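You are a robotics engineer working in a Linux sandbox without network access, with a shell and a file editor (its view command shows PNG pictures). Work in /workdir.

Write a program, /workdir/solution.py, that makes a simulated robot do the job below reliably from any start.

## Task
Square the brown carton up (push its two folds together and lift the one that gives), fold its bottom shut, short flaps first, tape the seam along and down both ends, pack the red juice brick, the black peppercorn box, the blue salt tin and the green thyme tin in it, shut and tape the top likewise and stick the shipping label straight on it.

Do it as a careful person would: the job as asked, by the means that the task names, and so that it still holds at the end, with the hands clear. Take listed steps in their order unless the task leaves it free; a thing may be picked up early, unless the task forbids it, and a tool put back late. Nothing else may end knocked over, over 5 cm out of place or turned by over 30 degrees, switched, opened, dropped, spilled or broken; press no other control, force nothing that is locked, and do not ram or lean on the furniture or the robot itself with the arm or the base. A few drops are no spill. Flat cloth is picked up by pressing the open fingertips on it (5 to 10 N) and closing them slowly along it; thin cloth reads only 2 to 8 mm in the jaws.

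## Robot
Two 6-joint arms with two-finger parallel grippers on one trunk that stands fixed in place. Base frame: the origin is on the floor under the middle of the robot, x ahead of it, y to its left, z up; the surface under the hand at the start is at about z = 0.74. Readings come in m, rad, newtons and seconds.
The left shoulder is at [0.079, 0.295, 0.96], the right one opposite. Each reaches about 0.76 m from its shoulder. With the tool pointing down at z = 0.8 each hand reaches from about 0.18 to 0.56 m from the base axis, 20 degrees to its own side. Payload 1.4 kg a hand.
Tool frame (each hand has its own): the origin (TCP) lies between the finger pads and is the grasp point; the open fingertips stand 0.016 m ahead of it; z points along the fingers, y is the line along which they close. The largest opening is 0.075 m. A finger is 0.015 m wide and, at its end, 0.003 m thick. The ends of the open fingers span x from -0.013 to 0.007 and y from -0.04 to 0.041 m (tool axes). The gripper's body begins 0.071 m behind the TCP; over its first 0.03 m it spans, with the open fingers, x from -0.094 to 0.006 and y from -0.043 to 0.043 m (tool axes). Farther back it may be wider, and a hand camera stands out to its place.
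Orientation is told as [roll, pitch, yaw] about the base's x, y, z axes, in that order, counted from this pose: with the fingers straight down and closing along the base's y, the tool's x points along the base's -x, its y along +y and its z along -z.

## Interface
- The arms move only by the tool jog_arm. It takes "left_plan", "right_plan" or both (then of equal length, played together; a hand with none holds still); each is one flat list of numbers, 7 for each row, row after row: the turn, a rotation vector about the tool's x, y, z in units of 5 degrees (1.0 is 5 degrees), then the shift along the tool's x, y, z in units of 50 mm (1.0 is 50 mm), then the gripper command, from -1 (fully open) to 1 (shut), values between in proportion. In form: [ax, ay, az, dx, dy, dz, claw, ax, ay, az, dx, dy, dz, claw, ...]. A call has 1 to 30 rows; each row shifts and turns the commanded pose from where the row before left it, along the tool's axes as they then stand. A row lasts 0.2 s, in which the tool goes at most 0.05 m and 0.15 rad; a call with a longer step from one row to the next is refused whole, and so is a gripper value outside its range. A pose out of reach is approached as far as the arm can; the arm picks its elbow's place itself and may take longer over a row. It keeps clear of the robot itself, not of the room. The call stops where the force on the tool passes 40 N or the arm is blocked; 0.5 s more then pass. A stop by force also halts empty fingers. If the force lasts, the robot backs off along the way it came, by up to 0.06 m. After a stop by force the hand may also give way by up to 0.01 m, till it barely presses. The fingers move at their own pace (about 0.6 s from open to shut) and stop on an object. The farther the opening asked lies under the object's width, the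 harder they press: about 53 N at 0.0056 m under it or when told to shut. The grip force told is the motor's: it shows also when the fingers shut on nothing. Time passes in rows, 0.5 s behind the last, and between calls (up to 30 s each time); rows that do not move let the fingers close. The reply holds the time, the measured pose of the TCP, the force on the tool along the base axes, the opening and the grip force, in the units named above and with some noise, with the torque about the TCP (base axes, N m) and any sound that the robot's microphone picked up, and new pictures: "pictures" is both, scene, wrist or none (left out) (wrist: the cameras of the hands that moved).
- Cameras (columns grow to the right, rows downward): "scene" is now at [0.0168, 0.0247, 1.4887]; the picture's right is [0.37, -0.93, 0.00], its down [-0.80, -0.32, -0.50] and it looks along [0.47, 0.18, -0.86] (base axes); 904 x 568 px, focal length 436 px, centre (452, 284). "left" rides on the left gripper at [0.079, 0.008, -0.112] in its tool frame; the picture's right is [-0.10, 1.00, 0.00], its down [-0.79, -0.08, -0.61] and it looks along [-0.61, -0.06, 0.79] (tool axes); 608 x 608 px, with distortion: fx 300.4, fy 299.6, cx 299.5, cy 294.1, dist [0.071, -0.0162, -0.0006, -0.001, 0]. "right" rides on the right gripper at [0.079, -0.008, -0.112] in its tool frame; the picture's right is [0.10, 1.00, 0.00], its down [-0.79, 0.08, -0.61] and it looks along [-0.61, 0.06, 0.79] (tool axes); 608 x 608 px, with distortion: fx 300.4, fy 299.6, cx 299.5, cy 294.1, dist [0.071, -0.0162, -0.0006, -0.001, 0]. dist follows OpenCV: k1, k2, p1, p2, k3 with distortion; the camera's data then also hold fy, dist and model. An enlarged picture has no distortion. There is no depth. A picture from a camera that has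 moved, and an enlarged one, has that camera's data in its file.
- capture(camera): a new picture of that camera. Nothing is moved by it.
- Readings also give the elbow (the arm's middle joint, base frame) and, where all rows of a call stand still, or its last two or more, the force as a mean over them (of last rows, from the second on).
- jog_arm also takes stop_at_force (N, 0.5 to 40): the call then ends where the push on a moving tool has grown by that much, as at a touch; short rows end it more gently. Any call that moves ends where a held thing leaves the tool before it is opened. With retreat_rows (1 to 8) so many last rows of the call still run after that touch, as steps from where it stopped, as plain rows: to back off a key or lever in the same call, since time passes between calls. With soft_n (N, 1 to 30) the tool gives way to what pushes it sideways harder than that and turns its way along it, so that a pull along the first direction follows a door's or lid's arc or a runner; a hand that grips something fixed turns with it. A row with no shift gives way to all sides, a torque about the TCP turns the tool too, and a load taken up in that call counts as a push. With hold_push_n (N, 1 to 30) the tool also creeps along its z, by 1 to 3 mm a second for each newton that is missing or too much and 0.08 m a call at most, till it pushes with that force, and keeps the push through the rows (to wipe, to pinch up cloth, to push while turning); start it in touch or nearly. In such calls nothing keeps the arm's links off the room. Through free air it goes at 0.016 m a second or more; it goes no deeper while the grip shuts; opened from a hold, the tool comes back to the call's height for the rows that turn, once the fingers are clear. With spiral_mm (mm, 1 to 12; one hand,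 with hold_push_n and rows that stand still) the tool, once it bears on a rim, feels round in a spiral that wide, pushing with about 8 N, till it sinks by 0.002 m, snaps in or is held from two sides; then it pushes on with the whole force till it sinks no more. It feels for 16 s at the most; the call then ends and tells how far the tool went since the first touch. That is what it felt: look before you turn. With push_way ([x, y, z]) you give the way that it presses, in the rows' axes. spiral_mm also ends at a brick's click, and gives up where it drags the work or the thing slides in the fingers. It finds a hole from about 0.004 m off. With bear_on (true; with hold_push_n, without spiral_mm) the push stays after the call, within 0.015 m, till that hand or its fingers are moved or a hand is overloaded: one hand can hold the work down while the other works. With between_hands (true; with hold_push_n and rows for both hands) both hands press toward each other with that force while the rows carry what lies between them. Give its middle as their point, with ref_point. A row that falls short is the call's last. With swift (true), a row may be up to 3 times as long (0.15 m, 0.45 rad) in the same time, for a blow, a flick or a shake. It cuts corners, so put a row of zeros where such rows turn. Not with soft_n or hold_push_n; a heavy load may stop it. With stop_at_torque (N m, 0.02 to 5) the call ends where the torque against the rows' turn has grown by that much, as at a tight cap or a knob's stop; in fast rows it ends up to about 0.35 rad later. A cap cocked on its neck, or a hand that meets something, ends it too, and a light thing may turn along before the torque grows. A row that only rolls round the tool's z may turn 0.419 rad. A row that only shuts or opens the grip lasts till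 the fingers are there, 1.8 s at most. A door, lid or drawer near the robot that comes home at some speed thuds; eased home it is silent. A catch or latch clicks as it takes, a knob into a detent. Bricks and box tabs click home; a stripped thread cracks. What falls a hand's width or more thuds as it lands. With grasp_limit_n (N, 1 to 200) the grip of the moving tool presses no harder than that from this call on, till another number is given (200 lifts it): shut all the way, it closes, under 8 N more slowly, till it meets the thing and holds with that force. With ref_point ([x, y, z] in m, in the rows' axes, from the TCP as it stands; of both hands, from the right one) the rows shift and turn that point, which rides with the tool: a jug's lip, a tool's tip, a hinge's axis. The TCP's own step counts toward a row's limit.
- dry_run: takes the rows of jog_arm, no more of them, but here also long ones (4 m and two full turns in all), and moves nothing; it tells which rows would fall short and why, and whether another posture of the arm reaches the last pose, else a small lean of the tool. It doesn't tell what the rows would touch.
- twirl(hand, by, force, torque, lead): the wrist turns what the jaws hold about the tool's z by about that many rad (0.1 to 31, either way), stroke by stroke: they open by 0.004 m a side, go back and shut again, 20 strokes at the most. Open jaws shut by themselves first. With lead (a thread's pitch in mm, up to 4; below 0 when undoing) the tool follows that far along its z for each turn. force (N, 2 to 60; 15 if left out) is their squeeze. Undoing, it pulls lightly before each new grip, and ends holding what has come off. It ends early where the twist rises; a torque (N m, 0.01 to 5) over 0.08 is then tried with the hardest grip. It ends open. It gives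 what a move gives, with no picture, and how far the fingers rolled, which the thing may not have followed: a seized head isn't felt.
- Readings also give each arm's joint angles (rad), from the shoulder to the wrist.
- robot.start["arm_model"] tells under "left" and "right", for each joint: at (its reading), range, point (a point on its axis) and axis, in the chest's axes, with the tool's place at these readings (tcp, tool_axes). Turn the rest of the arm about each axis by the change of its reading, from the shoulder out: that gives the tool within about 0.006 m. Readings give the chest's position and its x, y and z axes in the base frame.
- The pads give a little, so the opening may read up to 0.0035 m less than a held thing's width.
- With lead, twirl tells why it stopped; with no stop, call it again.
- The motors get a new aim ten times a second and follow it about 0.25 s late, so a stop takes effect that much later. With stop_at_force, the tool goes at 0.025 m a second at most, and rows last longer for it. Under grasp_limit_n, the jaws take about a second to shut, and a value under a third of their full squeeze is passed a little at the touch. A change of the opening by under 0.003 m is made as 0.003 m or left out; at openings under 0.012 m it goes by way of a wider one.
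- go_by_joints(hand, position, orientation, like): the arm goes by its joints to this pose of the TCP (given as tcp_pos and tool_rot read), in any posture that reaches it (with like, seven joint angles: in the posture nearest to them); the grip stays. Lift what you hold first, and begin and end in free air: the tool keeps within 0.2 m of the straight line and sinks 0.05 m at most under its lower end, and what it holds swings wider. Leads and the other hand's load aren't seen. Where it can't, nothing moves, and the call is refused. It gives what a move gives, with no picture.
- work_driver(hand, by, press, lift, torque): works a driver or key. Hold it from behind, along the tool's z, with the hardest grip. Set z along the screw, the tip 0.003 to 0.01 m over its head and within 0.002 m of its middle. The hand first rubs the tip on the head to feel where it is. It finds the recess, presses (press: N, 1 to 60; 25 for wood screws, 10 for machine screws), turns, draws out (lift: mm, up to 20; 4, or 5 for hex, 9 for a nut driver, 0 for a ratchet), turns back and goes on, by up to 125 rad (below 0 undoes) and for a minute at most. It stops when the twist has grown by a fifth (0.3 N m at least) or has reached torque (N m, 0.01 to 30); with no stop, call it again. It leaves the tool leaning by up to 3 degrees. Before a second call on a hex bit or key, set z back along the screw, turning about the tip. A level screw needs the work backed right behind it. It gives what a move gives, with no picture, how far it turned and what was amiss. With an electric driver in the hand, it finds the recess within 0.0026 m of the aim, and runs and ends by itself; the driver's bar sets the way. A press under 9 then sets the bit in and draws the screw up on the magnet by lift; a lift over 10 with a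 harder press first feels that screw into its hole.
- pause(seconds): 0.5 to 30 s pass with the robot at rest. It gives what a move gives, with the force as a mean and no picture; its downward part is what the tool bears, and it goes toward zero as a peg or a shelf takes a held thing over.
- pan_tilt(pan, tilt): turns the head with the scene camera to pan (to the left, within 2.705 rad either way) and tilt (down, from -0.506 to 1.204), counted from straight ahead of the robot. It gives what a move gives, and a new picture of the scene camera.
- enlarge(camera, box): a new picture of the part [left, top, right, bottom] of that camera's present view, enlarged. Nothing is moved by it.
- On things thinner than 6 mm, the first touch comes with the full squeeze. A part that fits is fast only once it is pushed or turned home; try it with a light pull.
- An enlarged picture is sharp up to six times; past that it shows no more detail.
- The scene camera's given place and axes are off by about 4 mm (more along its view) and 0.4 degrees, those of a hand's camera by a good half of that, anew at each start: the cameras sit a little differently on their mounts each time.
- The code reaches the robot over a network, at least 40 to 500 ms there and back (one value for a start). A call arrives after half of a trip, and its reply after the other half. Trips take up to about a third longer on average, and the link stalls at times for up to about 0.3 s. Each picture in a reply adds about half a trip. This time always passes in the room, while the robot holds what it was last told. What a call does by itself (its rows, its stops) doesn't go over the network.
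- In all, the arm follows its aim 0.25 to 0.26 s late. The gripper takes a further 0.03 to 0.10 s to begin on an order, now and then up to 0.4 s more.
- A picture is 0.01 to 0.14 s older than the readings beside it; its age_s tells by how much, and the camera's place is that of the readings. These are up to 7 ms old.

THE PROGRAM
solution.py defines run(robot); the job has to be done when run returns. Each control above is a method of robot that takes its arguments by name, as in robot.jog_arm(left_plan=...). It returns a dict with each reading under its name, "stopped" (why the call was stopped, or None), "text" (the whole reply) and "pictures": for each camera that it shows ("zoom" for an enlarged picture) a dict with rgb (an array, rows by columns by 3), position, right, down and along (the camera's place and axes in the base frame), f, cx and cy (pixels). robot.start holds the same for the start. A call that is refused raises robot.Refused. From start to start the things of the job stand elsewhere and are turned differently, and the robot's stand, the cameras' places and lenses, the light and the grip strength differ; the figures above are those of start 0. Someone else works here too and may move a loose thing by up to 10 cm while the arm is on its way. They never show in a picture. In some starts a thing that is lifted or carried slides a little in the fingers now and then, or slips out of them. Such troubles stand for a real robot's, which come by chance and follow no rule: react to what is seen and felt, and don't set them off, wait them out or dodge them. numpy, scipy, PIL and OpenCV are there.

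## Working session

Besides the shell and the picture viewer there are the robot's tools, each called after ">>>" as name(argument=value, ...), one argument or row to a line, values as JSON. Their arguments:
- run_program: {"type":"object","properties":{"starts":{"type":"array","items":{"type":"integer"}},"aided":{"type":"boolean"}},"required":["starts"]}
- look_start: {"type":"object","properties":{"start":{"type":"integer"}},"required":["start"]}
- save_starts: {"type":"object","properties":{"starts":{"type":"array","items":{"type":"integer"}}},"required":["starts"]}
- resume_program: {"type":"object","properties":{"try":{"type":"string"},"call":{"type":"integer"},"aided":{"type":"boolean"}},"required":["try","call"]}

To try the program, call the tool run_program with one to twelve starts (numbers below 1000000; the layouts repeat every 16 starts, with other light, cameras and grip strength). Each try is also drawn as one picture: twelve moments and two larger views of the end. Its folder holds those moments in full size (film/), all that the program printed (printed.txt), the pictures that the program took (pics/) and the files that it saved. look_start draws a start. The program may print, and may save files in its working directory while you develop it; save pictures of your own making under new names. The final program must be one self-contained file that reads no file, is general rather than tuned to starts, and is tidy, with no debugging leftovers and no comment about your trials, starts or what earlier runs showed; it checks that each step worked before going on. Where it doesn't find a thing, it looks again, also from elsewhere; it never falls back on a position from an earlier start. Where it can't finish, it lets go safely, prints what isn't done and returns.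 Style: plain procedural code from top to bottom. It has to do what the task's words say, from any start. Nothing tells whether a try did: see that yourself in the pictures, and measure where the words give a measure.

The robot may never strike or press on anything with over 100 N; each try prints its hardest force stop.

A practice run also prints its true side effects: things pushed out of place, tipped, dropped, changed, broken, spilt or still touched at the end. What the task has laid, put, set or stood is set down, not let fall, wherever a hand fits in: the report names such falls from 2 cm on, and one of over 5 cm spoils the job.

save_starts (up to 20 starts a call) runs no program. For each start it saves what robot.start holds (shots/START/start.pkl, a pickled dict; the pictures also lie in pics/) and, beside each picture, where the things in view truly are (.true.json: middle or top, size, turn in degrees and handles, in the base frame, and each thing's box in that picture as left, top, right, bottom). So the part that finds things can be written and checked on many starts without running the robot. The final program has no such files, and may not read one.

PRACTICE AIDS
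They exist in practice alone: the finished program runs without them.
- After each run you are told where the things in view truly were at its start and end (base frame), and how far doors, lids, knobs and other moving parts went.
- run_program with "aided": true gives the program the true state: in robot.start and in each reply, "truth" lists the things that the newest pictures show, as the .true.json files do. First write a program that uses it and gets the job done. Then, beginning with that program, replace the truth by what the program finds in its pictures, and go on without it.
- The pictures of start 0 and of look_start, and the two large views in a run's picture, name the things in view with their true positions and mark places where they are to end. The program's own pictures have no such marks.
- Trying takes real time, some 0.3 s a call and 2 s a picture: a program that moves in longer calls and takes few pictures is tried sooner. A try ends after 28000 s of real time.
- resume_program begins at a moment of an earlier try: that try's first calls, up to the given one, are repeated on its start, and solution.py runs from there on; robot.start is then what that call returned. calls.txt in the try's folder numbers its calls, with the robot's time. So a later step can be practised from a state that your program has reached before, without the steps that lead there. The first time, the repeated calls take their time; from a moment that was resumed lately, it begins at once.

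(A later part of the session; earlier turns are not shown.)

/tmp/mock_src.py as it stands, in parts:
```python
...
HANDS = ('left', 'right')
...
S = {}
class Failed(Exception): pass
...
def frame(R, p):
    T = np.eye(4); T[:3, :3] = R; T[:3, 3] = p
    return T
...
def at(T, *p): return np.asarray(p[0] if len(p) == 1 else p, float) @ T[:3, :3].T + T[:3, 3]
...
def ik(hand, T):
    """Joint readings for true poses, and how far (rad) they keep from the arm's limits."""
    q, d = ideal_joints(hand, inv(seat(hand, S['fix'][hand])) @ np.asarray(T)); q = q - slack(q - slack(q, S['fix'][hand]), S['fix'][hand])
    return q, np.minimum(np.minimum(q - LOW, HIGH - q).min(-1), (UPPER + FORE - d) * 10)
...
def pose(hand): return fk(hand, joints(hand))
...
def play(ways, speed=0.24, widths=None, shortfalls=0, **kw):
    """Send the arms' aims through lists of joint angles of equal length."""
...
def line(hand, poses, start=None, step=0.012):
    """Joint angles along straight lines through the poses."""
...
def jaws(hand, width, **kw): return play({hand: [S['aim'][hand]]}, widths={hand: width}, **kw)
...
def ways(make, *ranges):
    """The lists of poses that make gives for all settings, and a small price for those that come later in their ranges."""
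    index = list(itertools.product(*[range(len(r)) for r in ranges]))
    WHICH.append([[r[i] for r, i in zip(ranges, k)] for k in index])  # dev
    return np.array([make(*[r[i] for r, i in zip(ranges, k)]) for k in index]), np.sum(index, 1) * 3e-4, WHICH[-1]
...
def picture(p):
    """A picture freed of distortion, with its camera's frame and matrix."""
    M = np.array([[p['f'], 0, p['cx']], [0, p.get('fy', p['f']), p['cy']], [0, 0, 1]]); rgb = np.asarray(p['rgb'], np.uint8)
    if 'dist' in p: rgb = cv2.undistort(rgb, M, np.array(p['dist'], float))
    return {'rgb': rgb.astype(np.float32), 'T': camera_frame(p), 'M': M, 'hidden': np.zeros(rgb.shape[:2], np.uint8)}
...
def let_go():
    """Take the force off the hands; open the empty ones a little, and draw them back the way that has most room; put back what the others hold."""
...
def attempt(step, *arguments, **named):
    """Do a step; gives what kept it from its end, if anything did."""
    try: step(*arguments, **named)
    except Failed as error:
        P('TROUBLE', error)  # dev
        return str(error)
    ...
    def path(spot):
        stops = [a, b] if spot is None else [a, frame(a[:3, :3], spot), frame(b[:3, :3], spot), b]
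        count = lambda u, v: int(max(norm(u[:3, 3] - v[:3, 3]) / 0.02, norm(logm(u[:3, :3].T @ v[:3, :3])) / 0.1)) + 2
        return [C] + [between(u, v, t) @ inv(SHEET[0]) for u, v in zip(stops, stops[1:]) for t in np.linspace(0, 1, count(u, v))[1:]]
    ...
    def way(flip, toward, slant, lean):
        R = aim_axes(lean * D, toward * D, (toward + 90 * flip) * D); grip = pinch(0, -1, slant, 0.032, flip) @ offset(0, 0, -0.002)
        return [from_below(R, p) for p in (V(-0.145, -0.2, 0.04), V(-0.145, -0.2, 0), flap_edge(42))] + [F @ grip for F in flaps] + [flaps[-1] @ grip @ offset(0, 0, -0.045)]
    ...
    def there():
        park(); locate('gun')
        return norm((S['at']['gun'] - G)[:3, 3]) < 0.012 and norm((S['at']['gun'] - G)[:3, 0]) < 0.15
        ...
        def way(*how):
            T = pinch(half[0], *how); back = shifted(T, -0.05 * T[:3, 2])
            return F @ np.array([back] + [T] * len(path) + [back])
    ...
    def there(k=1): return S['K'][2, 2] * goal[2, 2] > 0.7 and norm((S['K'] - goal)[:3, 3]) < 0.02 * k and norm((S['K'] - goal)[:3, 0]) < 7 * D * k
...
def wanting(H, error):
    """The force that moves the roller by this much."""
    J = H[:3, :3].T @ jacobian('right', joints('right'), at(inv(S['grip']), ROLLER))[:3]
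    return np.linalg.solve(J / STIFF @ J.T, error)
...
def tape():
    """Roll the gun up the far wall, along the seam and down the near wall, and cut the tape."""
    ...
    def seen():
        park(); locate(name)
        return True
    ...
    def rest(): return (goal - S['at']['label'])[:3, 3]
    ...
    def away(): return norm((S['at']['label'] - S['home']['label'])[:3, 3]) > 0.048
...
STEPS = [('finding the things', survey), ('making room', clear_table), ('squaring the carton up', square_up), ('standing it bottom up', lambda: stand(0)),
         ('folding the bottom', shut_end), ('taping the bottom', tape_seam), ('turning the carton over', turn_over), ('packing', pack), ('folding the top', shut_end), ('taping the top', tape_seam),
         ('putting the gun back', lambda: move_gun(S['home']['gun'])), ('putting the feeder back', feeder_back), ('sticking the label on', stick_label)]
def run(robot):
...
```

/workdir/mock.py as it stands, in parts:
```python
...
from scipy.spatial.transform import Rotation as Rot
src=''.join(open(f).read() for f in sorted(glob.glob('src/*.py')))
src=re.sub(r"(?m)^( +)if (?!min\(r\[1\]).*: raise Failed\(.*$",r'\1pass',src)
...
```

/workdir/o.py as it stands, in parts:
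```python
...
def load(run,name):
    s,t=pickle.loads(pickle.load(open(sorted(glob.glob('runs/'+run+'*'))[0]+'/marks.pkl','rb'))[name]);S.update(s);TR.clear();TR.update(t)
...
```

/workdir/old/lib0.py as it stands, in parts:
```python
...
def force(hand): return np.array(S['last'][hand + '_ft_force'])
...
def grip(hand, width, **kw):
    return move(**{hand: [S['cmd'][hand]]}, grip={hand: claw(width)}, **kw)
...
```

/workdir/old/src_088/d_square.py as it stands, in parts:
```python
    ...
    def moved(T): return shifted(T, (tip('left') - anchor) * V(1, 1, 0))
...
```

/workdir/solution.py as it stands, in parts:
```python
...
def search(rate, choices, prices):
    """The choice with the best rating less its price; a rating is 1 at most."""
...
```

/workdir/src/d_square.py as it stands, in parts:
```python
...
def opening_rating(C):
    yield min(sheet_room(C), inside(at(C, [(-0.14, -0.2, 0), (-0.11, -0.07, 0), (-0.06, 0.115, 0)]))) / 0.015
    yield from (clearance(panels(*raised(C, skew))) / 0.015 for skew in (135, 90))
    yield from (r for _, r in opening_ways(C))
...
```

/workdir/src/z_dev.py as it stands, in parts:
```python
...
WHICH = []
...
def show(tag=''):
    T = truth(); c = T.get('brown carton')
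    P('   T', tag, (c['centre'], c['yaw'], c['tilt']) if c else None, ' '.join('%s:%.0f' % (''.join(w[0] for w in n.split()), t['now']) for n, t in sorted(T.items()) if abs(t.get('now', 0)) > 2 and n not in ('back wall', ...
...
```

```bash
cd /workdir; cat > docs.py <<'E'
HEAD = '''"""Square a flat carton up, shut and tape its bottom, pack four items, shut and tape its top, and stick a label on.

The file runs from the tools to the job: geometry, the arms, calls to the robot, pictures, finding the things, then
each step of the job, and run() at the end. Lengths are in metres, forces in newtons, and angles in radians unless they
are multiplied by DEG where they are used. A frame is a 4 x 4 matrix. A way is a list of poses of the fingertips. Its
rating is 1 where it has all the room and reach that it needs, and falls below 0 where it has none.

Every place is measured in the cameras' pictures, and every step is checked afterward and done again if need be.
"""
'''
STATE = '''# What is known of the robot and the table. The main entries:
#   last             the robot's newest readings
#   fix, head        the errors of each arm and of the head's camera, as learnt from pictures
#   aim, sent        each arm's joint aims, without and with the allowance for its load
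#   at, home         each thing's frame, now and at first
#   things           each obstacle as a list of boxes
#   taken, held      what each hand has taken and from where, and the balls that cover it
#   K, skew, flaps   the carton's frame, the angle between its walls, and its flaps' angles (inward from upright)
#   taped, packed    which ends are taped, and the boxes round the items inside
#   heard            the sounds since the tape was last started'''
DOCS = dict(
 V='A vector or table of floats.', norm='The length of each vector.', unit='Each vector scaled to length 1.',
 expm='The rotation matrix for a rotation vector.', logm='The rotation vector for each rotation matrix.',
 rx='A turn about x.', ry='A turn about y.', rz='A turn about z.', wrap='The same angle between -pi and pi.',
 heading="A vector's angle about the upright.", level='The level unit vector with this heading.',
 axes='The rotation with this z, and with its x as near to the given one as can be.', frame='The frame with this rotation and origin.',
 inv='The inverse of a frame.', at='Points given in a frame, in the axes that the frame stands in.', shifted='A frame moved by this step.',
 between='The frame at the share t of the way from a to b.', dot='The dot product of each pair of vectors.',
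 ideal_joints='The joint angles of a faultless arm for these poses, and the distance that its two long links span.',
 ideal_links='The poses of a faultless arm for these joint angles, and the middles of the balls that cover it.',
 nudge='The frame for a small turn and shift.', seat="How the arm's base truly stands against its nominal place.",
 fk='True poses for joint readings.', hand_balls='Balls (x, y, z, radius) that cover the hand at this opening, and what it holds.',
 balls='The middles and radii of the balls that cover the whole arm.', carry="Note the balls that cover what the hand holds; T is their frame in the hand's.",
 box='A box of this size about the origin of a frame.', box_gap='The distance of each point from a box, below 0 inside it.',
 off_body="The room between the arm and the robot's body.", jacobian='How a point of the hand moves and turns with each joint.',
 felt='The force that the hand exerts, from how far its joints lag.', reading="The hand's pose as the robot reads it.", pose="The hand's true pose.",
 tip='The true place of the fingertips.', joints="The arm's joint readings.", opening='The opening of the jaws.',
 begin='Set up what is known at the start.', call='Call one of the controls, and note its readings and sounds.', note='Note what an arm was last told.',
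 go='Move the hand along straight lines through these poses.', jaws='Open or shut the jaws where the hand stands.',
 push='Bring the hand to these poses while it pushes with this force.', travel='Take the hand to a pose or a posture, round all obstacles.',
 place='The frame on the table at this spot and turn.',
 solids='These boxes as convex bodies: a frame and its corner points.', camera_frame="The frame of a picture's camera, as the robot tells it.",
 pixel='Where these points show in a picture.', sample="An image's values at these pixels.", look='A new picture from this camera.',
 turn_head='Turn the head, and take a picture.',
 offset='The frame for a plain shift.', set_thing="Note a thing's frame, and the room that it takes up there.", kinds='The shapes in which a thing may show.',
 carton_state="The carton's frame, skew and flap angles.", set_carton="Note the carton's state, and the room that it takes up.",
 feel_flap='Make sure that the jaws are shut on card.', grab_flap='Shut the jaws on a flap.', turned='The flap angles with those of some flaps of one end changed.',
 back_flap="The frame of the lying carton's back bottom flap.", flap_edge="The spot under the back flap's edge at this angle, in the front wall's frame.",
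 from_below='The pose in which the lower fingertip of the half-open hand is at this point.', opening_rating='Ratings for opening the carton in this frame.',
 flap_is_up='Whether the back flap already stands up.', along_arc='The direction in which the back wall rises at this skew.',
 some_flaps='How many degrees each flap may be off: this many for the given flaps of one end, and few for the rest.',
 square_up='Open the carton till it is square, and move the items that could not be taken for packing.',
 release='Open the hand on what it holds.', gun_reach='How well the right hand gets at the gun by this grip in all these frames.', take_gun='Lift the gun by this grip.',
 upper_end='0 if the bottom is up, 1 if the top is.', sides='These flaps from left to right.', states='The flap angles for each row of degrees for some flaps of one end.',
 long_flaps='How many degrees each flap may be off if the long ones of this end have moved.', ends='The near and the far short flap.',
 pinch_flap='Bring the open jaws over a flap, and shut them on it.', set_flaps='Note these degrees for flaps of the upper end.',
 press_on='Set the right hand on a flap by this way.', press_off='Take the right hand off a flap by this way.', folded='Look whether an upper flap stays folded in by so many degrees.',
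 roller="The place of the gun's roller in the seam's frame.", lift_off='Take the force off a hand, and draw it away.',
 bending_ways="The right hand's hold on the opposite top flap, and the left hand's way out with this one.", bend='Bend a top flap outward till it stays out of the way.',
 item_balls='Balls that cover an item.', jaws_for='The opening in which the jaws go over an item.', take_item='Grip an item gently, and lift it.',
 bulk="The box round a thing's body.", shoving_width='The opening of the jaws for pushing a thing.', floor="The frame on the carton's floor, with x away from the robot.",
 best_label_grip='The best slant and camera side for the jaws on the label, and their rating.', stick_label='Lay the label on the top, and press it on all over.',
 turn_over='Lay the carton on its end, and stand it up with its top open.', run='Do the steps in their order; where one cannot be done, let go and tell what is left.',
)
# Text changes for the finished program: (old, new).
SUBS = [
 ("import itertools\nimport re\nimport cv2", "import itertools\nimport re\n#BLANK\nimport cv2"),
 ("Rotation\nHANDS", "Rotation\n#BLANK\nHANDS"),
 ("class Failed(Exception): pass", 'class Failed(Exception):\n    """A step has not worked."""\n# ---- geometry'),
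 ("last=robot.start, n=0, ", "last=robot.start, "),
 (" for h in HANDS if h in robot.start['pictures']}; S['size'] = 904, 568", " for h in HANDS}; S['size'] = np.shape(robot.start['pictures']['scene']['rgb'])[1::-1]"),
 ("np.sum(index, 1) * 3e-4, WHICH[-1]", "np.sum(index, 1) * 3e-4"),
 ("poses, prices, which = ways(", "poses, prices = ways("),
 ("(np.arange(len(poses)) % 4), which", "(np.arange(len(poses)) % 4)"),
 ("    q, m = ik(hand, way)\n    return q\n", "    return ik(hand, way)[0]\n"),
 ("    r = play(aims, 0.05)", "    play(aims, 0.05)"),
 ("holds the carton against it; gives the force still wanting.", "holds the carton against it."),
 ("    except Failed as error:\n        return str(error)", "    except Failed as error:\n        print('  Setback: %s.' % error)\n        return str(error)"),
 ("""        trouble = attempt(step)
        if trouble:
            undone = STEPS[k:k + 1] if name.startswith('putting') else STEPS[k:]
            let_go(); attempt(park); print(""", """        print('Now %s.' % name)
        try: step()
        except Exception as trouble:
            undone = STEPS[k:k + 1] if name.startswith('putting') else STEPS[k:]
            attempt(let_go); attempt(park); print("""),
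 ("upright = lambda p: 3\n", "\n"), ("def tape():", 'def upright(p):\n    """The gun\'s tilt up the far wall and over its edge."""\n    return 3\ndef tape():'),
 ("count = lambda u, v: int(", "def count(u, v): return int("),
 ("; left = lambda p: at(path[len(path) // 2], p)[1]", "\n    def left(p): return at(path[len(path) // 2], p)[1]"),
 ("    on_both = lambda angle, width, more=0: shifted", "    def on_both(angle, width, more=0): return shifted"),
 ("    lean = lambda a: s(a)", "    def lean(a): return s(a)"),
 ("    along = lambda w, t: np.stack", "    def along(w, t): return np.stack"),
]
RENAME = {'V': 'vec', 'D': 'DEG', 'S': 'STATE'}
E
cat > tidy.py <<'E'
"""Build the finished solution from src/: strip the practice lines and lay the code out."""
import ast, glob, heapq, io, keyword, re, sys, textwrap, tokenize, builtins, symtable
import docs
WIDTH = 120
lines, skip = [], False
for f in sorted(glob.glob('src/*.py')):
    if f.endswith('z_dev.py'): continue
    for l in open(f).read().splitlines():
        if skip and l.startswith(' '): continue
        skip = l.startswith('def ') and l.endswith('# dev')
        if not l.endswith('# dev'): lines.append(l)
src = '\n'.join(lines) + '\n'
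for old, new in docs.SUBS:
    assert src.count(old) == 1, (src.count(old), old)
    src = src.replace(old, new)
src = re.sub(r'(?m);? +$', '', src)
toks = list(tokenize.generate_tokens(io.StringIO(src).readline)); L = src.split('\n')
for i, t in reversed(list(enumerate(toks))):
    if t.type == tokenize.NAME and toks[i - 1].string != '.':
        assert t.string not in docs.RENAME.values(), t
        if t.string in docs.RENAME: r, c = t.start; L[r - 1] = L[r - 1][:c] + docs.RENAME[t.string] + L[r - 1][t.end[1]:]
plain = '\n'.join(L)
src = re.sub(r'(?m)^( *)#(.*)$', lambda m: '%sCOMMENT(%r)' % (m[1], m[2]), plain)
DOCS = {docs.RENAME.get(k, k): v for k, v in docs.DOCS.items()}
tree = ast.parse(src); SL = src.split('\n')
def seg(a, b=None):
    b = b or a; part = SL[a.lineno - 1:b.end_lineno]; part[-1] = part[-1][:b.end_col_offset]; part[0] = part[0][a.col_offset:]
    return ' '.join(p.strip() for p in part)
def lex(text):
    ts = [t for t in tokenize.generate_tokens(io.StringIO(text).readline) if t.string.strip()]
    return [(t.string, t.start[1] - (ts[i - 1].end[1] if i else 0)) for i, t in enumerate(ts)]
BEFORE = {'for': 2, 'if': 8, 'else': 8, 'or': 12, 'and': 16, '<': 60, '>': 60, '<=': 60, '>=': 60, '==': 60, '|': 30, '&': 32, '+': 34, '-': 34, '%': 40, '@': 52, '*': 52, '/': 52}
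def layout(text, indent, header):
    """The cheapest breaks for one logical line."""
    T = lex(text); n = len(T); price = [None] * n; depth = []; stack = []; lam = [0]; fors = [False]
    for i, (s, sp) in enumerate(T):
        prev = T[i - 1][0] if i else ''; depth.append(len(stack))
        if stack and s not in ')]}':
            if prev in ('(', '[', '{'): price[i] = 34 if stack[-1] != 'index' else 400
            elif prev == ',' and not lam[-1] and not fors[-1]: price[i] = 0 if stack[-1] != 'index' else 300
            elif prev == ':' and sp: price[i] = 45
            elif s in BEFORE and sp and T[i + 1][1]: price[i] = BEFORE[s] + 25 * (stack[-1] == 'call' and BEFORE[s] > 25)
        if s == 'lambda': lam[-1] += 1
        if s == ':' and lam[-1]: lam[-1] -= 1
        if s == 'for': fors[-1] = True
        if s == 'in': fors[-1] = False
        if s in ('(', '[', '{'):
            follows = not sp and i and (prev in ')]' or prev.isidentifier() and not keyword.iskeyword(prev))
            stack.append('index' if s == '[' and follows and prev != 'r_' else 'call' if follows else 'group'); lam.append(0); fors.append(False)
        if s in (')', ']', '}'): stack.pop(); lam.pop(); fors.pop()
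    # A level is (the column of its continuation lines, the weakest break made inside its current element).
    heap = [(0, 0, 1, indent + len(T[0][0]), indent, ((indent + 1, 0),) if T[0][0] in '([{' else (), ())]; seen = set(); tick = 0
    while heap:
        cost, _, i, col, start, levels, breaks = heapq.heappop(heap)
        if (i, col, start, levels) in seen: continue
        seen.add((i, col, start, levels))
        if i == n:
            out = ' ' * indent; at = dict(breaks)
            for k, (s, sp) in enumerate(T): out += ('\n' + ' ' * at[k] if k in at else ' ' * sp * (k > 0)) + s
            return cost, out
        s, sp = T[i]
        for brk in (False, True)[:1 + (price[i] is not None)]:
            lv, c, st, extra, bs = list(levels), col + sp, start, 0, breaks
            if brk:
                to = lv[-1][0]
                if T[i - 1][0] in ('(', '[', '{'): to = start + 4 + 4 * (header and start == indent)
                if header and to == indent + 4: to += 4
                lv = [(a, 101) for a, _ in lv[:-1]] + [(to, price[i] + 1 if T[i - 1][0] not in '([{' else 0)]
                c = st = to; bs = breaks + ((i, to),); extra = 40 + price[i] + 22 * depth[i] + max(0, to - indent - 36) * 1.2 - i * 0.01
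            elif price[i] is not None and T[i - 1][0] not in '([{' and price[i] + 1 < lv[-1][1]: extra = 45 if price[i] < 30 else 15; lv[-1] = (lv[-1][0], price[i] + 1)
            c += len(s)
            if c > WIDTH: extra += 1000 + 100 * (c - WIDTH)
            if s in ('(', '[', '{'): lv.append((c, 0))
            if s in (')', ']', '}'): lv.pop()
            tick += 1; heapq.heappush(heap, (cost + extra, tick, i + 1, c, st, tuple(lv), bs))
def emit(indent, head, value='', tail='', header=False):
    text = head + value + tail
    if indent + len(text) <= WIDTH: return out.append(' ' * indent + text)
    tries = [layout(text, indent, header)]
    if value:
        cost, laid = layout(head + '(' + value + ')' + tail, indent, header); tries.append((cost + 3, laid))
    out.append(min(tries)[1])
def doc(indent, text):
    pad = ' ' * indent
    if indent + len(text) + 6 <= WIDTH: return out.append(pad + '"""%s"""' % text)
    out.append(textwrap.fill('"""' + text, WIDTH, initial_indent=pad, subsequent_indent=pad) + '\n' + pad + '"""')
def comment(s): return s.value.args[0].value if isinstance(s, ast.Expr) and isinstance(s.value, ast.Call) and getattr(s.value.func, 'id', '') == 'COMMENT' else None
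def blank(n):
    while out and not out[-1]: out.pop()
    out.extend([''] * n)
def inner(s):
    """The text of a statement's value, with whatever brackets the source has round it."""
    text = seg(s)
    if isinstance(s, ast.Return): head = 'return '
    elif isinstance(s, ast.Expr): head = 'yield from ' if isinstance(s.value, ast.YieldFrom) else 'yield ' if isinstance(s.value, ast.Yield) else None
    elif isinstance(s, (ast.Assign, ast.AugAssign)):
        depth = 0; head = None
        for t in tokenize.generate_tokens(io.StringIO(text).readline):
            depth += (t.string in ('(', '[', '{')) - (t.string in (')', ']', '}'))
            if not depth and t.string in ('=', '+=', '-=', '*=', '/=', '|=', '&='): head = text[:t.end[1] + 1]
    else: head = None
    return (text, '') if head is None or text == 'return' else (head, text[len(head):])
def header_text(s):
    first = s.body[0]; part = SL[s.lineno - 1:first.lineno]; part[-1] = part[-1][:first.col_offset]; part[0] = part[0][s.col_offset:]
    return ' '.join(p.strip() for p in part).strip()
def block(body, indent):
    after = False
    for k, s in enumerate(body):
        c = comment(s); definition = isinstance(s, (ast.FunctionDef, ast.ClassDef)); section = c is not None and c.startswith(' ----')
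        if (after or section or definition and not (k and comment(body[k - 1]) and not comment(body[k - 1]).startswith(' ----'))) and (k or not indent): blank(1 if indent else 2)
        after = definition
        if c == 'BLANK': blank(1)
        elif section: c = c[6:]; out.append('# ---- ' + c[0].upper() + c[1:]); out.append('')
        elif c is not None: out.append(textwrap.fill(c.strip(), WIDTH, initial_indent=' ' * indent + '# ', subsequent_indent=' ' * indent + '# '))
        elif isinstance(s, ast.Expr) and isinstance(s.value, ast.Constant): doc(indent, s.value.value)
        elif definition:
            emit(indent, header_text(s), header=True)
            if not indent and not ast.get_docstring(s): doc(4, DOCS[s.name])
            block(s.body, indent + 4)
        elif isinstance(s, (ast.If, ast.For, ast.While)):
            text = header_text(s); head = text[:text.index(' in ') + 4] if isinstance(s, ast.For) else text[:text.index(' ') + 1]
            emit(indent, head, text[len(head):-1], ':', True); block(s.body, indent + 4)
            if s.orelse:
                assert not header_text(s.orelse[0]).startswith('elif') if isinstance(s.orelse[0], ast.If) else True
                out.append(' ' * indent + 'else:'); block(s.orelse, indent + 4)
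        elif isinstance(s, ast.Try):
            out.append(' ' * indent + 'try:'); block(s.body, indent + 4); assert not s.orelse and not s.finalbody
            for h in s.handlers: emit(indent, header_text(h), header=True); block(h.body, indent + 4)
        else:
            if not indent and seg(s) == 'STATE = {}': blank(1); out.append(docs.STATE)
            emit(indent, *inner(s))
out = [docs.HEAD.rstrip('\n')]; block(tree.body, 0); final = '\n'.join(out).rstrip('\n') + '\n'
def bare(text):
    t = ast.parse(text)
    for n in ast.walk(t):
        if isinstance(n, (ast.Module, ast.FunctionDef)) and ast.get_docstring(n): n.body = n.body[1:]
    return ast.dump(t)
assert bare(final) == bare(plain), 'the layout has changed the code'
t = ast.parse(final); top = symtable.symtable(final, 's', 'exec'); defined = {s.get_name() for s in top.get_symbols() if s.is_assigned() or s.is_imported() or s.is_namespace()}; used = set()
def walk(tab):
    for s in tab.get_symbols():
        if s.is_global() and s.is_referenced() or tab is top and s.is_referenced():
            used.add(s.get_name())
            if s.get_name() not in defined and not hasattr(builtins, s.get_name()): print('UNDEFINED', tab.get_name(), s.get_name())
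    for c in tab.get_children(): walk(c)
walk(top); print('unused globals:', sorted(defined - used))
for f in t.body:
    if isinstance(f, ast.FunctionDef):
        names = [n for n in ast.walk(f) if isinstance(n, ast.Name)]; loaded = {n.id for n in names if isinstance(n.ctx, ast.Load)}
        idle = ({n.id for n in names} | {a.arg for n in ast.walk(f) if isinstance(n, ast.arguments) for a in n.args} | {n.name for n in ast.walk(f) if isinstance(n, ast.FunctionDef) and n is not f}) - loaded - {'_'}
        if idle: print('unused in', f.name, idle)
print('long lines:', [i + 1 for i, l in enumerate(final.split('\n')) if len(l) > WIDTH], 'lines:', final.count('\n'))
open(sys.argv[1] if len(sys.argv) > 1 else 'final.py', 'w').write(final)
E
time python tidy.py && python -c "import final" && sed -n 1,140p final.py; cat /tmp/mf.txt
```

```text
unused globals: ['last', 'run']
unused in drag {'rating'}
unused in gun_spot {'rating'}
unused in upright {'p'}
long lines: [] lines: 3433
"""Square a flat carton up, shut and tape its bottom, pack four items, shut and tape its top, and stick a label on.

The file runs from the tools to the job: geometry, the arms, calls to the robot, pictures, finding the things, then
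each step of the job, and run() at the end. Lengths are in metres, forces in newtons, and angles in radians unless they
are multiplied by DEG where they are used. A frame is a 4 x 4 matrix. A way is a list of poses of the fingertips. Its
rating is 1 where it has all the room and reach that it needs, and falls below 0 where it has none.

Every place is measured in the cameras' pictures, and every step is checked afterward and done again if need be.
"""
import itertools
import re

import cv2
import numpy as np
from scipy.spatial.transform import Rotation

HANDS = ('left', 'right')
OTHER = {'left': 'right', 'right': 'left'}
TABLE = 0.74
DEG = np.pi / 180

# What is known of the robot and the table. The main entries:
#   last             the robot's newest readings
#   fix, head        the errors of each arm and of the head's camera, as learnt from pictures
#   aim, sent        each arm's joint aims, without and with the allowance for its load
#   at, home         each thing's frame, now and at first
#   things           each obstacle as a list of boxes
#   taken, held      what each hand has taken and from where, and the balls that cover it
#   K, skew, flaps   the carton's frame, the angle between its walls, and its flaps' angles (inward from upright)
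#   taped, packed    which ends are taped, and the boxes round the items inside
#   heard            the sounds since the tape was last started
STATE = {}


class Failed(Exception):
    """A step has not worked."""


# ---- Geometry


def vec(*a):
    """A vector or table of floats."""
    return np.array(a, float)


X, Y, Z = np.eye(3)
DOWN = np.diag([-1., 1., -1.])


def norm(v):
    """The length of each vector."""
    return np.linalg.norm(v, axis=-1)


def unit(v):
    """Each vector scaled to length 1."""
    return np.asarray(v, float) / norm(v)[..., None]


def expm(w):
    """The rotation matrix for a rotation vector."""
    return cv2.Rodrigues(np.asarray(w, float))[0]


def logm(R):
    """The rotation vector for each rotation matrix."""
    return Rotation.from_matrix(R).as_rotvec()


def rx(a):
    """A turn about x."""
    return expm(X * a)


def ry(a):
    """A turn about y."""
    return expm(Y * a)


def rz(a):
    """A turn about z."""
    return expm(Z * a)


def wrap(a):
    """The same angle between -pi and pi."""
    return (a + np.pi) % (2 * np.pi) - np.pi


def heading(v):
    """A vector's angle about the upright."""
    return np.arctan2(v[1], v[0])


def level(a):
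    """The level unit vector with this heading."""
    return vec(np.cos(a), np.sin(a), 0)


def axes(z, x):
    """The rotation with this z, and with its x as near to the given one as can be."""
    z = unit(z)
    x = unit(np.asarray(x, float) - np.dot(x, z) * z)
    return np.column_stack([x, np.cross(z, x), z])


def frame(R, p):
    """The frame with this rotation and origin."""
    T = np.eye(4)
    T[:3, :3] = R
    T[:3, 3] = p
    return T


def inv(T):
    """The inverse of a frame."""
    return frame(T[:3, :3].T, -T[:3, :3].T @ T[:3, 3])


def at(T, *p):
    """Points given in a frame, in the axes that the frame stands in."""
    return np.asarray(p[0] if len(p) == 1 else p, float) @ T[:3, :3].T + T[:3, 3]


def shifted(T, d):
    """A frame moved by this step."""
    return frame(T[:3, :3], T[:3, 3] + d)


def between(a, b, t):
    """The frame at the share t of the way from a to b."""
    return frame(a[:3, :3] @ expm(logm(a[:3, :3].T @ b[:3, :3]) * t), a[:3, 3] + (b[:3, 3] - a[:3, 3]) * t)


# ---- The arms; a pose is the frame of the fingertips

BASE = {'left': vec(0.06, 0.3, 0.96), 'right': vec(0.06, -0.3, 0.96)}
UPPER, FORE, FORE_BEND, LINK = 0.264, np.hypot(0.245, 0.06), np.arctan2(0.06, 0.245), 0.074
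TCP = vec(0, 0, -0.016)
123_start306:  feeder [0. 0.044 0.] opening [0.44 -0.105] 8| item green right [0.652 -0.04] [0.324 -0.532] (40) 1| item black right [0.574 -0.09] [0.307 -0.797] (28, 0.5, 14) 1| s item red right [0.42 -0.032] [0.395 -0.496] (0) 0.43| item blue right [0.503 -0.122] [0.059 -0.585] (0) 0.49| opening [0.44 -0.105] 8 0.64 []| gun spot [0.164 -0.559] -43 0.58 ready -68.1| opening spot [0.44 -0.105] 8 0.64| low move_carton [0.3]| move left [0.42 -0.045 0.868] 155 0.25| move left [0.42 -0.045 0.868] 155 1.0| low crease [0.2]| low run_tape [0.6, 0.6, 0.0]| gun spot [0.224 -0.586] -113 0.58 ready 1.0| low tape [1.0, 1.0, 0.4]| low tip_over [2.0, 0.2, 0.2]| tip [0.43 -0.02] 0.1| move left [0.435 -0.045 0.795] 160 0.9| move left [0.435 -0.045 0.795] 160 0.9| slot red [-0.05 0.034 0.] 0.84 right (0) 1| slot black [-0.05 -0.034 0.] 0.91 right (22) 0.03| item black right [0.307 -0.797] [0.413 -0.478] (22) 0.98| slot blue [0.035 0.034 0.] 0.98 right (15) 0.98| slot green [0.035 -0.034 0.] 0.51 right (15) 0.58| spot [0.405 -0.135 0.795]|DONE [133s]|
123_start290:  feeder [0. 0.044 0.] opening [0.46 -0.105] 0| item green right [0.652 -0.039] [0.325 -0.532] (40) 1| item black right [0.574 -0.089] [0.326 -0.779] (28, 0.5, 14) 1| s item red right [0.42 -0.031] [0.396 -0.496] (0) 0.47| item blue right [0.503 -0.121] [-0.011 -0.515] (0) 0.5| opening [0.46 -0.105] 0 0.62 []| gun spot [0.211 -0.573] -130 0.98 ready 1.0| opening spot [0.46 -0.105] 0 0.62| move left [0.405 -0.085 0.868] 155 0.5| low crease [0.2]| low run_tape [0.6, 0.6, -0.2]|TROUBLE the hands cannot reach that| move left [0.405 -0.085 0.868] 155 0.6| low run_tape [0.6, 0.6, 0.2]| low tip_over [0.9, 0.2, 0.9]| tip [0.4 -0.02] 0.1| move left [0.435 -0.045 0.795] 160 0.54| move left [0.435 -0.045 0.795] 160 0.9|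 slot red [-0.05 0.034 0.] 0.84 right (0) 1| slot black [-0.05 -0.034 0.] 0.91 right (22) 0.03| item black right [0.326 -0.779] [0.255 -0.744] (22) 1| slot blue [0.035 0.034 0.] 0.98 right (15) 0.98| slot green [0.035 -0.034 0.] 0.51 right (15) 0.58| spot [0.405 -0.135 0.795]|DONE [143s]|
real	1m8.100s
user	1m6.061s
sys	0m1.926s
```

```bash
cd /workdir; awk '/^def gap/,/^def jacobian/' final.py; awk '/^def begin/,/^def line/' final.py; awk '/^TOP = /,/^def item_kinds/' final.py; awk '/^def opening_ways/,/^def opening_rating/' final.py; awk '/^def move_item\(/,/^def plan_room/' final.py; awk '/^def turn_over/,0' final.py
```

```text
def gap(hand, q, width=None, touch=(), skip=(), tips=16, other=None, carton=None):
    """The least room (m) round the arm. The fingertips may touch the things in touch; those in skip don't count."""
    P, r = balls(hand, q, width)
    least = np.full(P.shape[:-2], 1.0)
    for name, boxes in {**STATE['things'], **({'carton': carton} if carton else {})}.items():
        if name in skip:
            continue
        k = tips if name in touch else 0
        for b in boxes:
            least = np.minimum(least, (box_gap(b, P[..., k:, :]) - r[k:]).min(-1))
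    if 'arm' not in skip:
        O, o = balls(OTHER[hand],
                     np.reshape([joints(OTHER[hand]), STATE['aim'][OTHER[hand]]] if other is None else other, (-1, 6)))
        O, o = O.reshape(-1, 3), np.tile(o, len(O))
        d2 = dot(P, P)[..., None] + dot(O, O) - 2 * P @ O.T
        least = np.minimum(least, (np.sqrt(np.maximum(d2, 0)) - r[:, None] - o).min((-1, -2)) - STATE['apart'])
    n = len(r) - len(ARM_RADII)
    own = norm(P[..., :n, None, :] - P[..., None, n:n + 3, :]) - r[:n, None] - 0.05
    shoulders = norm(P[..., :n, None, :] - np.array(list(BASE.values()))) - r[:n, None] - 0.068
    body = off_body(hand, q, width)
    return np.min([least, own.min((-1, -2)), shoulders.min((-1, -2)), body, 3 * body - 0.012], 0)


def jacobian(hand, q, point=vec(0, 0, 0)):
def begin(robot):
    """Set up what is known at the start."""
    STATE.update(robot=robot, last=robot.start, apart=0.005, missed=[], busy=[], heard='', adrift=set(),
                 held={h: None for h in HANDS}, load={h: None for h in HANDS}, taken={h: None for h in HANDS},
                 rng=np.random.default_rng(0), head=np.zeros(6), at={}, kind={}, taped=np.zeros(2, bool))
    STATE['mount'] = {h: inv(reading(h)) @ camera_frame(robot.start['pictures'][h]) for h in HANDS}
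    STATE['size'] = np.shape(robot.start['pictures']['scene']['rgb'])[1::-1]
    STATE['aim'], STATE['sent'] = [{h: joints(h) for h in HANDS} for _ in range(2)]
    STATE['width'] = {h: min(opening(h), 0.075) for h in HANDS}
    STATE['things'] = {'table': [box(frame(np.eye(3), (0.5, 0, TABLE - 0.1)), 3, 3, 0.2)],
                       'plate': [box(frame(np.eye(3), (0, 0, 0.87)), 0.314, 0.866, 0.05)],
                       'mast': [box(frame(np.eye(3), (-0.04, 0, 1.25)), 0.08, 0.08, 0.7)]}


def call(name, **kw):
    """Call one of the controls, and note its readings and sounds."""
    try:
        r = getattr(STATE['robot'], name)(**kw)
    except STATE['robot'].Refused as error:
        raise Failed('the robot refuses: %s' % error)
    if 'left_tcp_pos' in r:
        STATE['last'] = r
    STATE['heard'] += ' '.join(re.findall('heard:(.*)', r['text']))
    return r


def note(hand, sent):
    """Note what an arm was last told."""
    STATE['sent'][hand] = sent
    STATE['aim'][hand] = sent - droop(hand, [sent - droop(hand, [sent])[0]])[0]


def play(ways, speed=0.24, widths=None, shortfalls=0, **kw):
    """Send the arms' aims through lists of joint angles of equal length."""
    STATE['width'].update(widths or {})
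    ways = {
        h: np.vstack([STATE['sent'][h], np.clip(w + droop(h, w), LOW + vec(0, 0, 0.4, 0, 0, 0) + 0.02, HIGH - 0.02)])
        for h, w in ways.items()}
    n = len(next(iter(ways.values())))
    fine = np.linspace(0, n - 1, 8 * n - 7)

    def along(w, t):
        return np.stack([np.interp(t, np.arange(n), c) for c in w.T], -1)

    cost = np.full(len(fine) - 1, 1e-6)
    for h, w in ways.items():
        Q = along(w, fine)
        T = fk(h, Q)
        turn = norm(logm(np.swapaxes(T[:-1, :3, :3], 1, 2) @ T[1:, :3, :3]))
        cost = np.max([cost, norm(np.diff(T[:, :3, 3] + T[:, :3, :3] @ TCP, axis=0)) / 0.2 / speed,
                       turn / min(0.14, speed * 1.2), np.abs(np.diff(Q, axis=0)).max(1) / 0.2], 0)
    total = np.r_[0, np.cumsum(cost)]
    times = np.interp(np.linspace(0, total[-1], int(np.ceil(total[-1] * 1.03)) + 1), total, fine)
    ways = {h: along(w, times) for h, w in ways.items()}
    for i in range(0, len(times) - 1, 30):
        plans = {}
        for h, w in ways.items():
            T = ideal_links(h, w[i:i + 31])[0] @ frame(np.eye(3), TCP)
            step = np.linalg.inv(T[:-1]) @ T[1:]
            claw = np.full(len(step), np.clip(1 - STATE['width'][h] / 0.0375, -1, 1))
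            plans[h + '_plan'] = np.column_stack([logm(step[:, :3, :3]) / (5 * DEG), step[:, :3, 3] / 0.05,
                                                  claw]).ravel().tolist()
        r = call('jog_arm', **plans, **kw)
        for h, w in ways.items():
            note(h, w[i:i + 31][-1])
        if r['stopped'] or 'out of reach' in r['text']:
            bearing = {h: [STATE['aim'][h]] for h in HANDS if h not in ways and norm(felt(h)) > 3}
            row = min(i + int(re.search(r'row (\d+)', r['stopped'] or r['text'])[1]), len(times) - 1)
            for h in HANDS if r['stopped'] else ways:
                note(h, joints(h) if r['stopped']
                     else ways[h][row - bool(re.search(h + " hand out of reach.*robot's body", r['text']))])
                STATE['adrift'].add(h)
            if 'left the tool' in r['text'] and all(STATE['held'][h] is None for h in ways):
                if bearing:
                    play(bearing)
                return play({h: w[row:] for h, w in ways.items()}, speed, **kw)
            short = re.search(r'short by ([\d.]+) m and ([\d.]+) rad', r['text'])
            if r['stopped'] or not short or float(short[1]) > 0.01 or float(short[2]) > 0.15 or shortfalls > 4:
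                STATE['apart'] += 0.008 * ('other arm' in r['text'])
                raise Failed(r['stopped'] or 'out of reach')
            return play({h: w[row + 1:] for h, w in ways.items()}, speed, None, shortfalls + 1,
                        **kw) if row + 1 < len(times) else r
    return r


def line(hand, poses, start=None, step=0.012):
TOP = box(offset(0, 0, -0.012), 0.7, 0.95, 0.024)
LEAFLET = box(frame(ry(-60 * DEG), (0.076, 0, 0.132)), 0.305, 0.42, 0.003)
FEEDER, PEEL_BAR = box(offset(0.032, 0, -0.0375), 0.104, 0.12, 0.075), box(offset(-0.026, 0, -0.004), 0.014, 0.1, 0.008)
ROLL, HANDLE = box(offset(0.0345, 0.0075, 0), 0.108, 0.108, 0.048), box(offset(-0.089, -0.017, 0), 0.125, 0.019, 0.028)
SHEET = box(offset(0, -WIDTH / 2, 0.005), HEIGHT + 2 * FLAP, LENGTH + WIDTH, 0.01)
# For each kind: its colour, its height, its plates to scan for, its bodies, the turns to try, its obstacles.
KINDS = {'table': ('grey', 0, [TOP], solids([TOP]), np.arange(-60, 61, 2.5),
                   [box(offset(0, 0, -0.1), 4, 4, 0.2), box(offset(0, 0.625, 0), 4, 0.3, 4),
                    box(offset(0.5, 0, 0), 0.3, 4, 4), box(offset(0, -1.005, 0), 0.7, 1, 0.085)]),
         'leaflet': ('white', 0, [LEAFLET], solids([LEAFLET]), np.arange(-30, 31, 5),
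                     [LEAFLET, box(offset(0.14, 0, 0.08), 0.1, 0.42, 0.16)]),
         'label': ('white', 0.075, [box(np.eye(4), *LABEL, 0)], solids([box(np.eye(4), *LABEL, 0.0005)]),
                   np.arange(-60, 61, 8), [FEEDER, PEEL_BAR, box(offset(-0.045, 0, 0), 0.024, 0.08, 0.004)]),
         'gun': ('brown', 0.029, [ROLL, HANDLE], solids([ROLL], CYLINDER) + solids([HANDLE]), np.arange(0, 360, 6),
                 [box(offset(0.0345, 0.0075, 0), 0.11, 0.11, 0.058), box(offset(0.12, -0.03, 0), 0.07, 0.065, 0.058),
                  box(offset(-0.09, -0.017, 0), 0.13, 0.024, 0.034)]),
         'carton': ('brown', 0, [SHEET], solids(panels(lying(np.eye(4), 2 * DEG), 2 * DEG)), np.arange(-90, 90, 4),
                    [SHEET])}


def item_kinds(name):
def opening_ways(C):
    """The right hand's way under the back flap and over with it, and the left hand's onto the back wall, onto the front
    flap, and to the left fold.
    """
    flaps = [back_flap(np.eye(4), *state)
             for state in ((2, 42), (2, 65), (2,), (30,), (60,), (85,), (105,), (120,), (135,), (88, 45))]

    def way(flip, toward, slant, lean):
        R = aim_axes(lean * DEG, toward * DEG, (toward + 90 * flip) * DEG)
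        grip = pinch(0, -1, slant, 0.032, flip) @ offset(0, 0, -0.002)
        return [from_below(R, p) for p in (vec(-0.145, -0.2, 0.04), vec(-0.145, -0.2, 0), flap_edge(42))] + [
            F @ grip for F in flaps] + [flaps[-1] @ grip @ offset(0, 0, -0.045)]

    W, rating = pick('right', C, ways(way, (1, -1), (0, 12, -12, 24), (90, 78, 102, 66, 114, 126), (48, 54)), 0.015,
                     width=0.04, touch=['table'], skip=['arm', 'carton'])
    Q = ik('right', W)[0]
    yield W, rating
    presses = ways(lambda y, lean, toward, camera: [tool(lean, toward, camera, -0.015, y, z) for z in (0.05, 0.011)],
                   (-0.1, -0.085, -0.07), (12, 20, 26), (-60, -30, -90), (180, 135, -135, 90, -90))
    yield pick('left', C, presses, 0.02, width=0.04, touch=['table'], skip=['carton'],
               other=[*Q[:4], ik('right', shifted(W[2], C[:3, :3] @ vec(0.02, 0.005, 0.02)))[0]])
    pins = ways(lambda x, y, lean, toward, camera: [tool(lean, toward, camera, x, y, 0.004) @ offset(0, 0, -back)
                                                    for back in (0.08, 0, 0, 0, 0, 0, 0, 0, 0.08)],
                (-0.098, -0.108), (-0.07, -0.064), (48, 54, 42), (0, -12, -24, 12), (90, -90))
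    yield pick('left', C, pins, 0.008, width=0, touch=['table', 'carton'], other=Q[5:10],
               carton=stages([raised(C, skew) for skew in (2, 2, 15, 30, 45, 60, 75, 102, 58)]))
    stops = ways(lambda lean, toward, camera, x: [tool(lean, toward, camera, x, 0.114 + y, z)
                                                  for y, z in ((0.03, 0.07), (0, 0), (0.05, 0.08))],
                 (45, 50, 40), (-90, -75, -60, -45), (-90, -120, 180), (-0.03, 0, -0.06))
    yield pick('left', C, stops, 0.008, width=0, touch=['table', 'carton'], other=Q[7:10],
               carton=stages([raised(C, skew) for skew in (58, 102, 102)]))


def opening_rating(C):
def move_item(name, work, least=0):
    """Set an item down on a free spot, far from the place of the work, and handy for packing if there is such a spot;
    if need be, by way of the other hand.
    """

    def carry_item():
        locate(name)
        if any_grasp(name, STATE['things'][name][0][0])[1] < 0:
            shove_item(name)
        G, half = STATE['things'][name][0]
        grasps = {hand: any_grasp(name, G, [hand]) for hand in HANDS}
        choices, prices = [], []

        def rate(how):
            T, grasp, hand = how
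            yield min(grasps[hand][1] + 0.3, max(aloof(T), 0.3))
            yield min(inside(T[:3, 3]) - 0.04,
                      clearance([(shifted(T, half[2] * Z), half), (T, half)], name) - 0.015) / 0.02
            yield taking_way(name, T, grasp, hand)[1]
            yield max(handy(name, T), 0.4)
            if aloof(T) < 0:
                yield (max(0.05, *[taking_way(name, T, plain, OTHER[hand])[1] - 0.6 for plain in GRASPS[:3]]) if relay
                       else aloof(T))

        spots = spread_over(STATE['at']['table'] @ offset(0, 0, half[2]), TOP[1], 0.025)
        free = spots[[is_free(p, name) for p in spots]]
        for ((grasp, hand), _), p in itertools.product(grasps.values(), spots):
            for turn in (0, 0.6, -0.6)[:1 + 2 * int(half[0] > half[1])] * int(0.22 < norm((p - BASE[hand])[:2]) < 0.56):
                choices.append((frame(rz(heading(p - BASE['left' if p[1] > -0.15 else 'right']) + turn), p), grasp,
                                hand))
                waste = sum(box_gap((choices[-1][0], half), free) < 0.05) / (len(free) + 10) + (
                    norm(p - G[:3, 3]) < 0.06)
                prices.append(0.5 - min(norm(p[:2] - work[:2, 3]), 0.45) + 0.4 * waste
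                              + 0.02 * min((GRASPS + AWKWARD).index(grasp), 8) + 0.03 * (hand == 'right'))
        (goal, grasp, hand), rating = search(rate, choices, prices)
        (_, down), _ = best(taking_way(name, goal, grasp, hand))[0]
        if rating < least:
            raise Failed('there is no free spot for the %s' % name)
        take_item(name, grasp, hand)
        _, G, T = STATE['taken'][hand]
        STATE['taken'][hand] = name, down @ inv(T) @ G, down
        put_back(hand)

    def seen():
        park()
        locate(name)
        return True

    for relay in (aloof(STATE['at'][name]) < 0, False):
        persist(carry_item, seen, 4, strict=True)
        if aloof(STATE['at'][name]) > -0.25:
            return


def plan_room(rate, choices, prices):
def turn_over():
    """Lay the carton on its end, and stand it up with its top open."""
    def tipped():
        measure(1, 6)
        K = STATE['K']
        if K[2, 2] < -0.7 and not tape_shows(()):
            set_carton(resting(K @ frame(ry(np.pi), 0 * Z), STATE['skew'], STATE['flaps']), STATE['skew'],
                       STATE['flaps'])
            measure(1, 6)
        return STATE['K'][2, 2] > -0.7

    persist(tip_over, tipped)
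    stand(1)


STEPS = [('finding the things', survey), ('making room', clear_table), ('squaring the carton up', square_up),
         ('standing it bottom up', lambda: stand(0)), ('folding the bottom', shut_end),
         ('taping the bottom', tape_seam), ('turning the carton over', turn_over), ('packing', pack),
         ('folding the top', shut_end), ('taping the top', tape_seam),
         ('putting the gun back', lambda: move_gun(STATE['home']['gun'])), ('putting the feeder back', feeder_back),
         ('sticking the label on', stick_label)]


def run(robot):
    """Do the steps in their order; where one cannot be done, let go and tell what is left."""
    begin(robot)
    for k, (name, step) in enumerate(STEPS):
        print('Now %s.' % name)
        try:
            step()
        except Exception as trouble:
            undone = STEPS[k:k + 1] if name.startswith('putting') else STEPS[k:]
            attempt(let_go)
            attempt(park)
            print('Not done, as %s: %s.' % (trouble, ', '.join(name for name, _ in undone)))
            if undone[-1] is STEPS[-1]:
                return
```

```bash
cd /workdir; python - <<'E'
s=open('docs.py').read()
s=s.replace('''("upright = lambda p: 3\\n", "\\n"), ("def tape():", 'def upright(p):\\n    """The gun\\'s tilt up the far wall and over its edge."""\\n    return 3\\ndef tape():'),''',
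'''("upright = lambda p: 3\\n", "\\n"), ("-0.014, upright, hold", "-0.014, lambda p: 3, hold"), ("far + 0.06, upright, hold", "far + 0.06, lambda p: 3, hold"),
 ("count, rating = search(lambda n:", "count, _ = search(lambda n:"), ("for hand, (W, rating) in zip(('right', 'left')", "for hand, (W, _) in zip(('right', 'left')"),
 ("G, rating = search(rate, [now] + spots", "G, _ = search(rate, [now] + spots"),''')
open('docs.py','w').write(s)
s=open('tidy.py').read()
s=s.replace("not comment(body[k - 1]).startswith(' ----'))) and (k or not indent)","not comment(body[k - 1]).startswith(' ----'))) and (k or not indent)")
s=s.replace("            if not indent and not ast.get_docstring(s): doc(4, DOCS[s.name])\n","            if not indent and not ast.get_docstring(s):\n                doc(4, DOCS[s.name])\n                if isinstance(s.body[0], ast.FunctionDef): blank(1)\n")
open('tidy.py','w').write(s)
E
python tidy.py && python - <<'E'
import final,pickle,glob,numpy as np
f=glob.glob('shots/*/start.pkl')[0];st=pickle.load(open(f,'rb'))
class R:
    start=st
    class Refused(Exception): pass
    def __getattr__(s,n):
        def f(**k): raise s.Refused('test')
        return f
final.run(R());print(final.STATE['size'])
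E
grep -n -i "dev\b\|truth\|trial\|debug\|pickle\|open(" final.py; mkdir -p old/src_124; cp src/* old/src_124/; cp final.py solution.py; cp final.py old/final_124.py
```

```text
unused globals: ['last', 'run']
long lines: [] lines: 3429
Now finding the things.
  Setback: the robot refuses: test.
  Setback: the robot refuses: test.
  Setback: the robot refuses: test.
  Setback: the robot refuses: test.
  Setback: the robot refuses: test.
  Setback: the robot refuses: test.
  Setback: the robot refuses: test.
Not done, as the robot refuses: test: finding the things, making room, squaring the carton up, standing it bottom up, folding the bottom, taping the bottom, turning the carton over, packing, folding the top, taping the top, putting the gun back, putting the feeder back, sticking the label on.
(904, 568)
```

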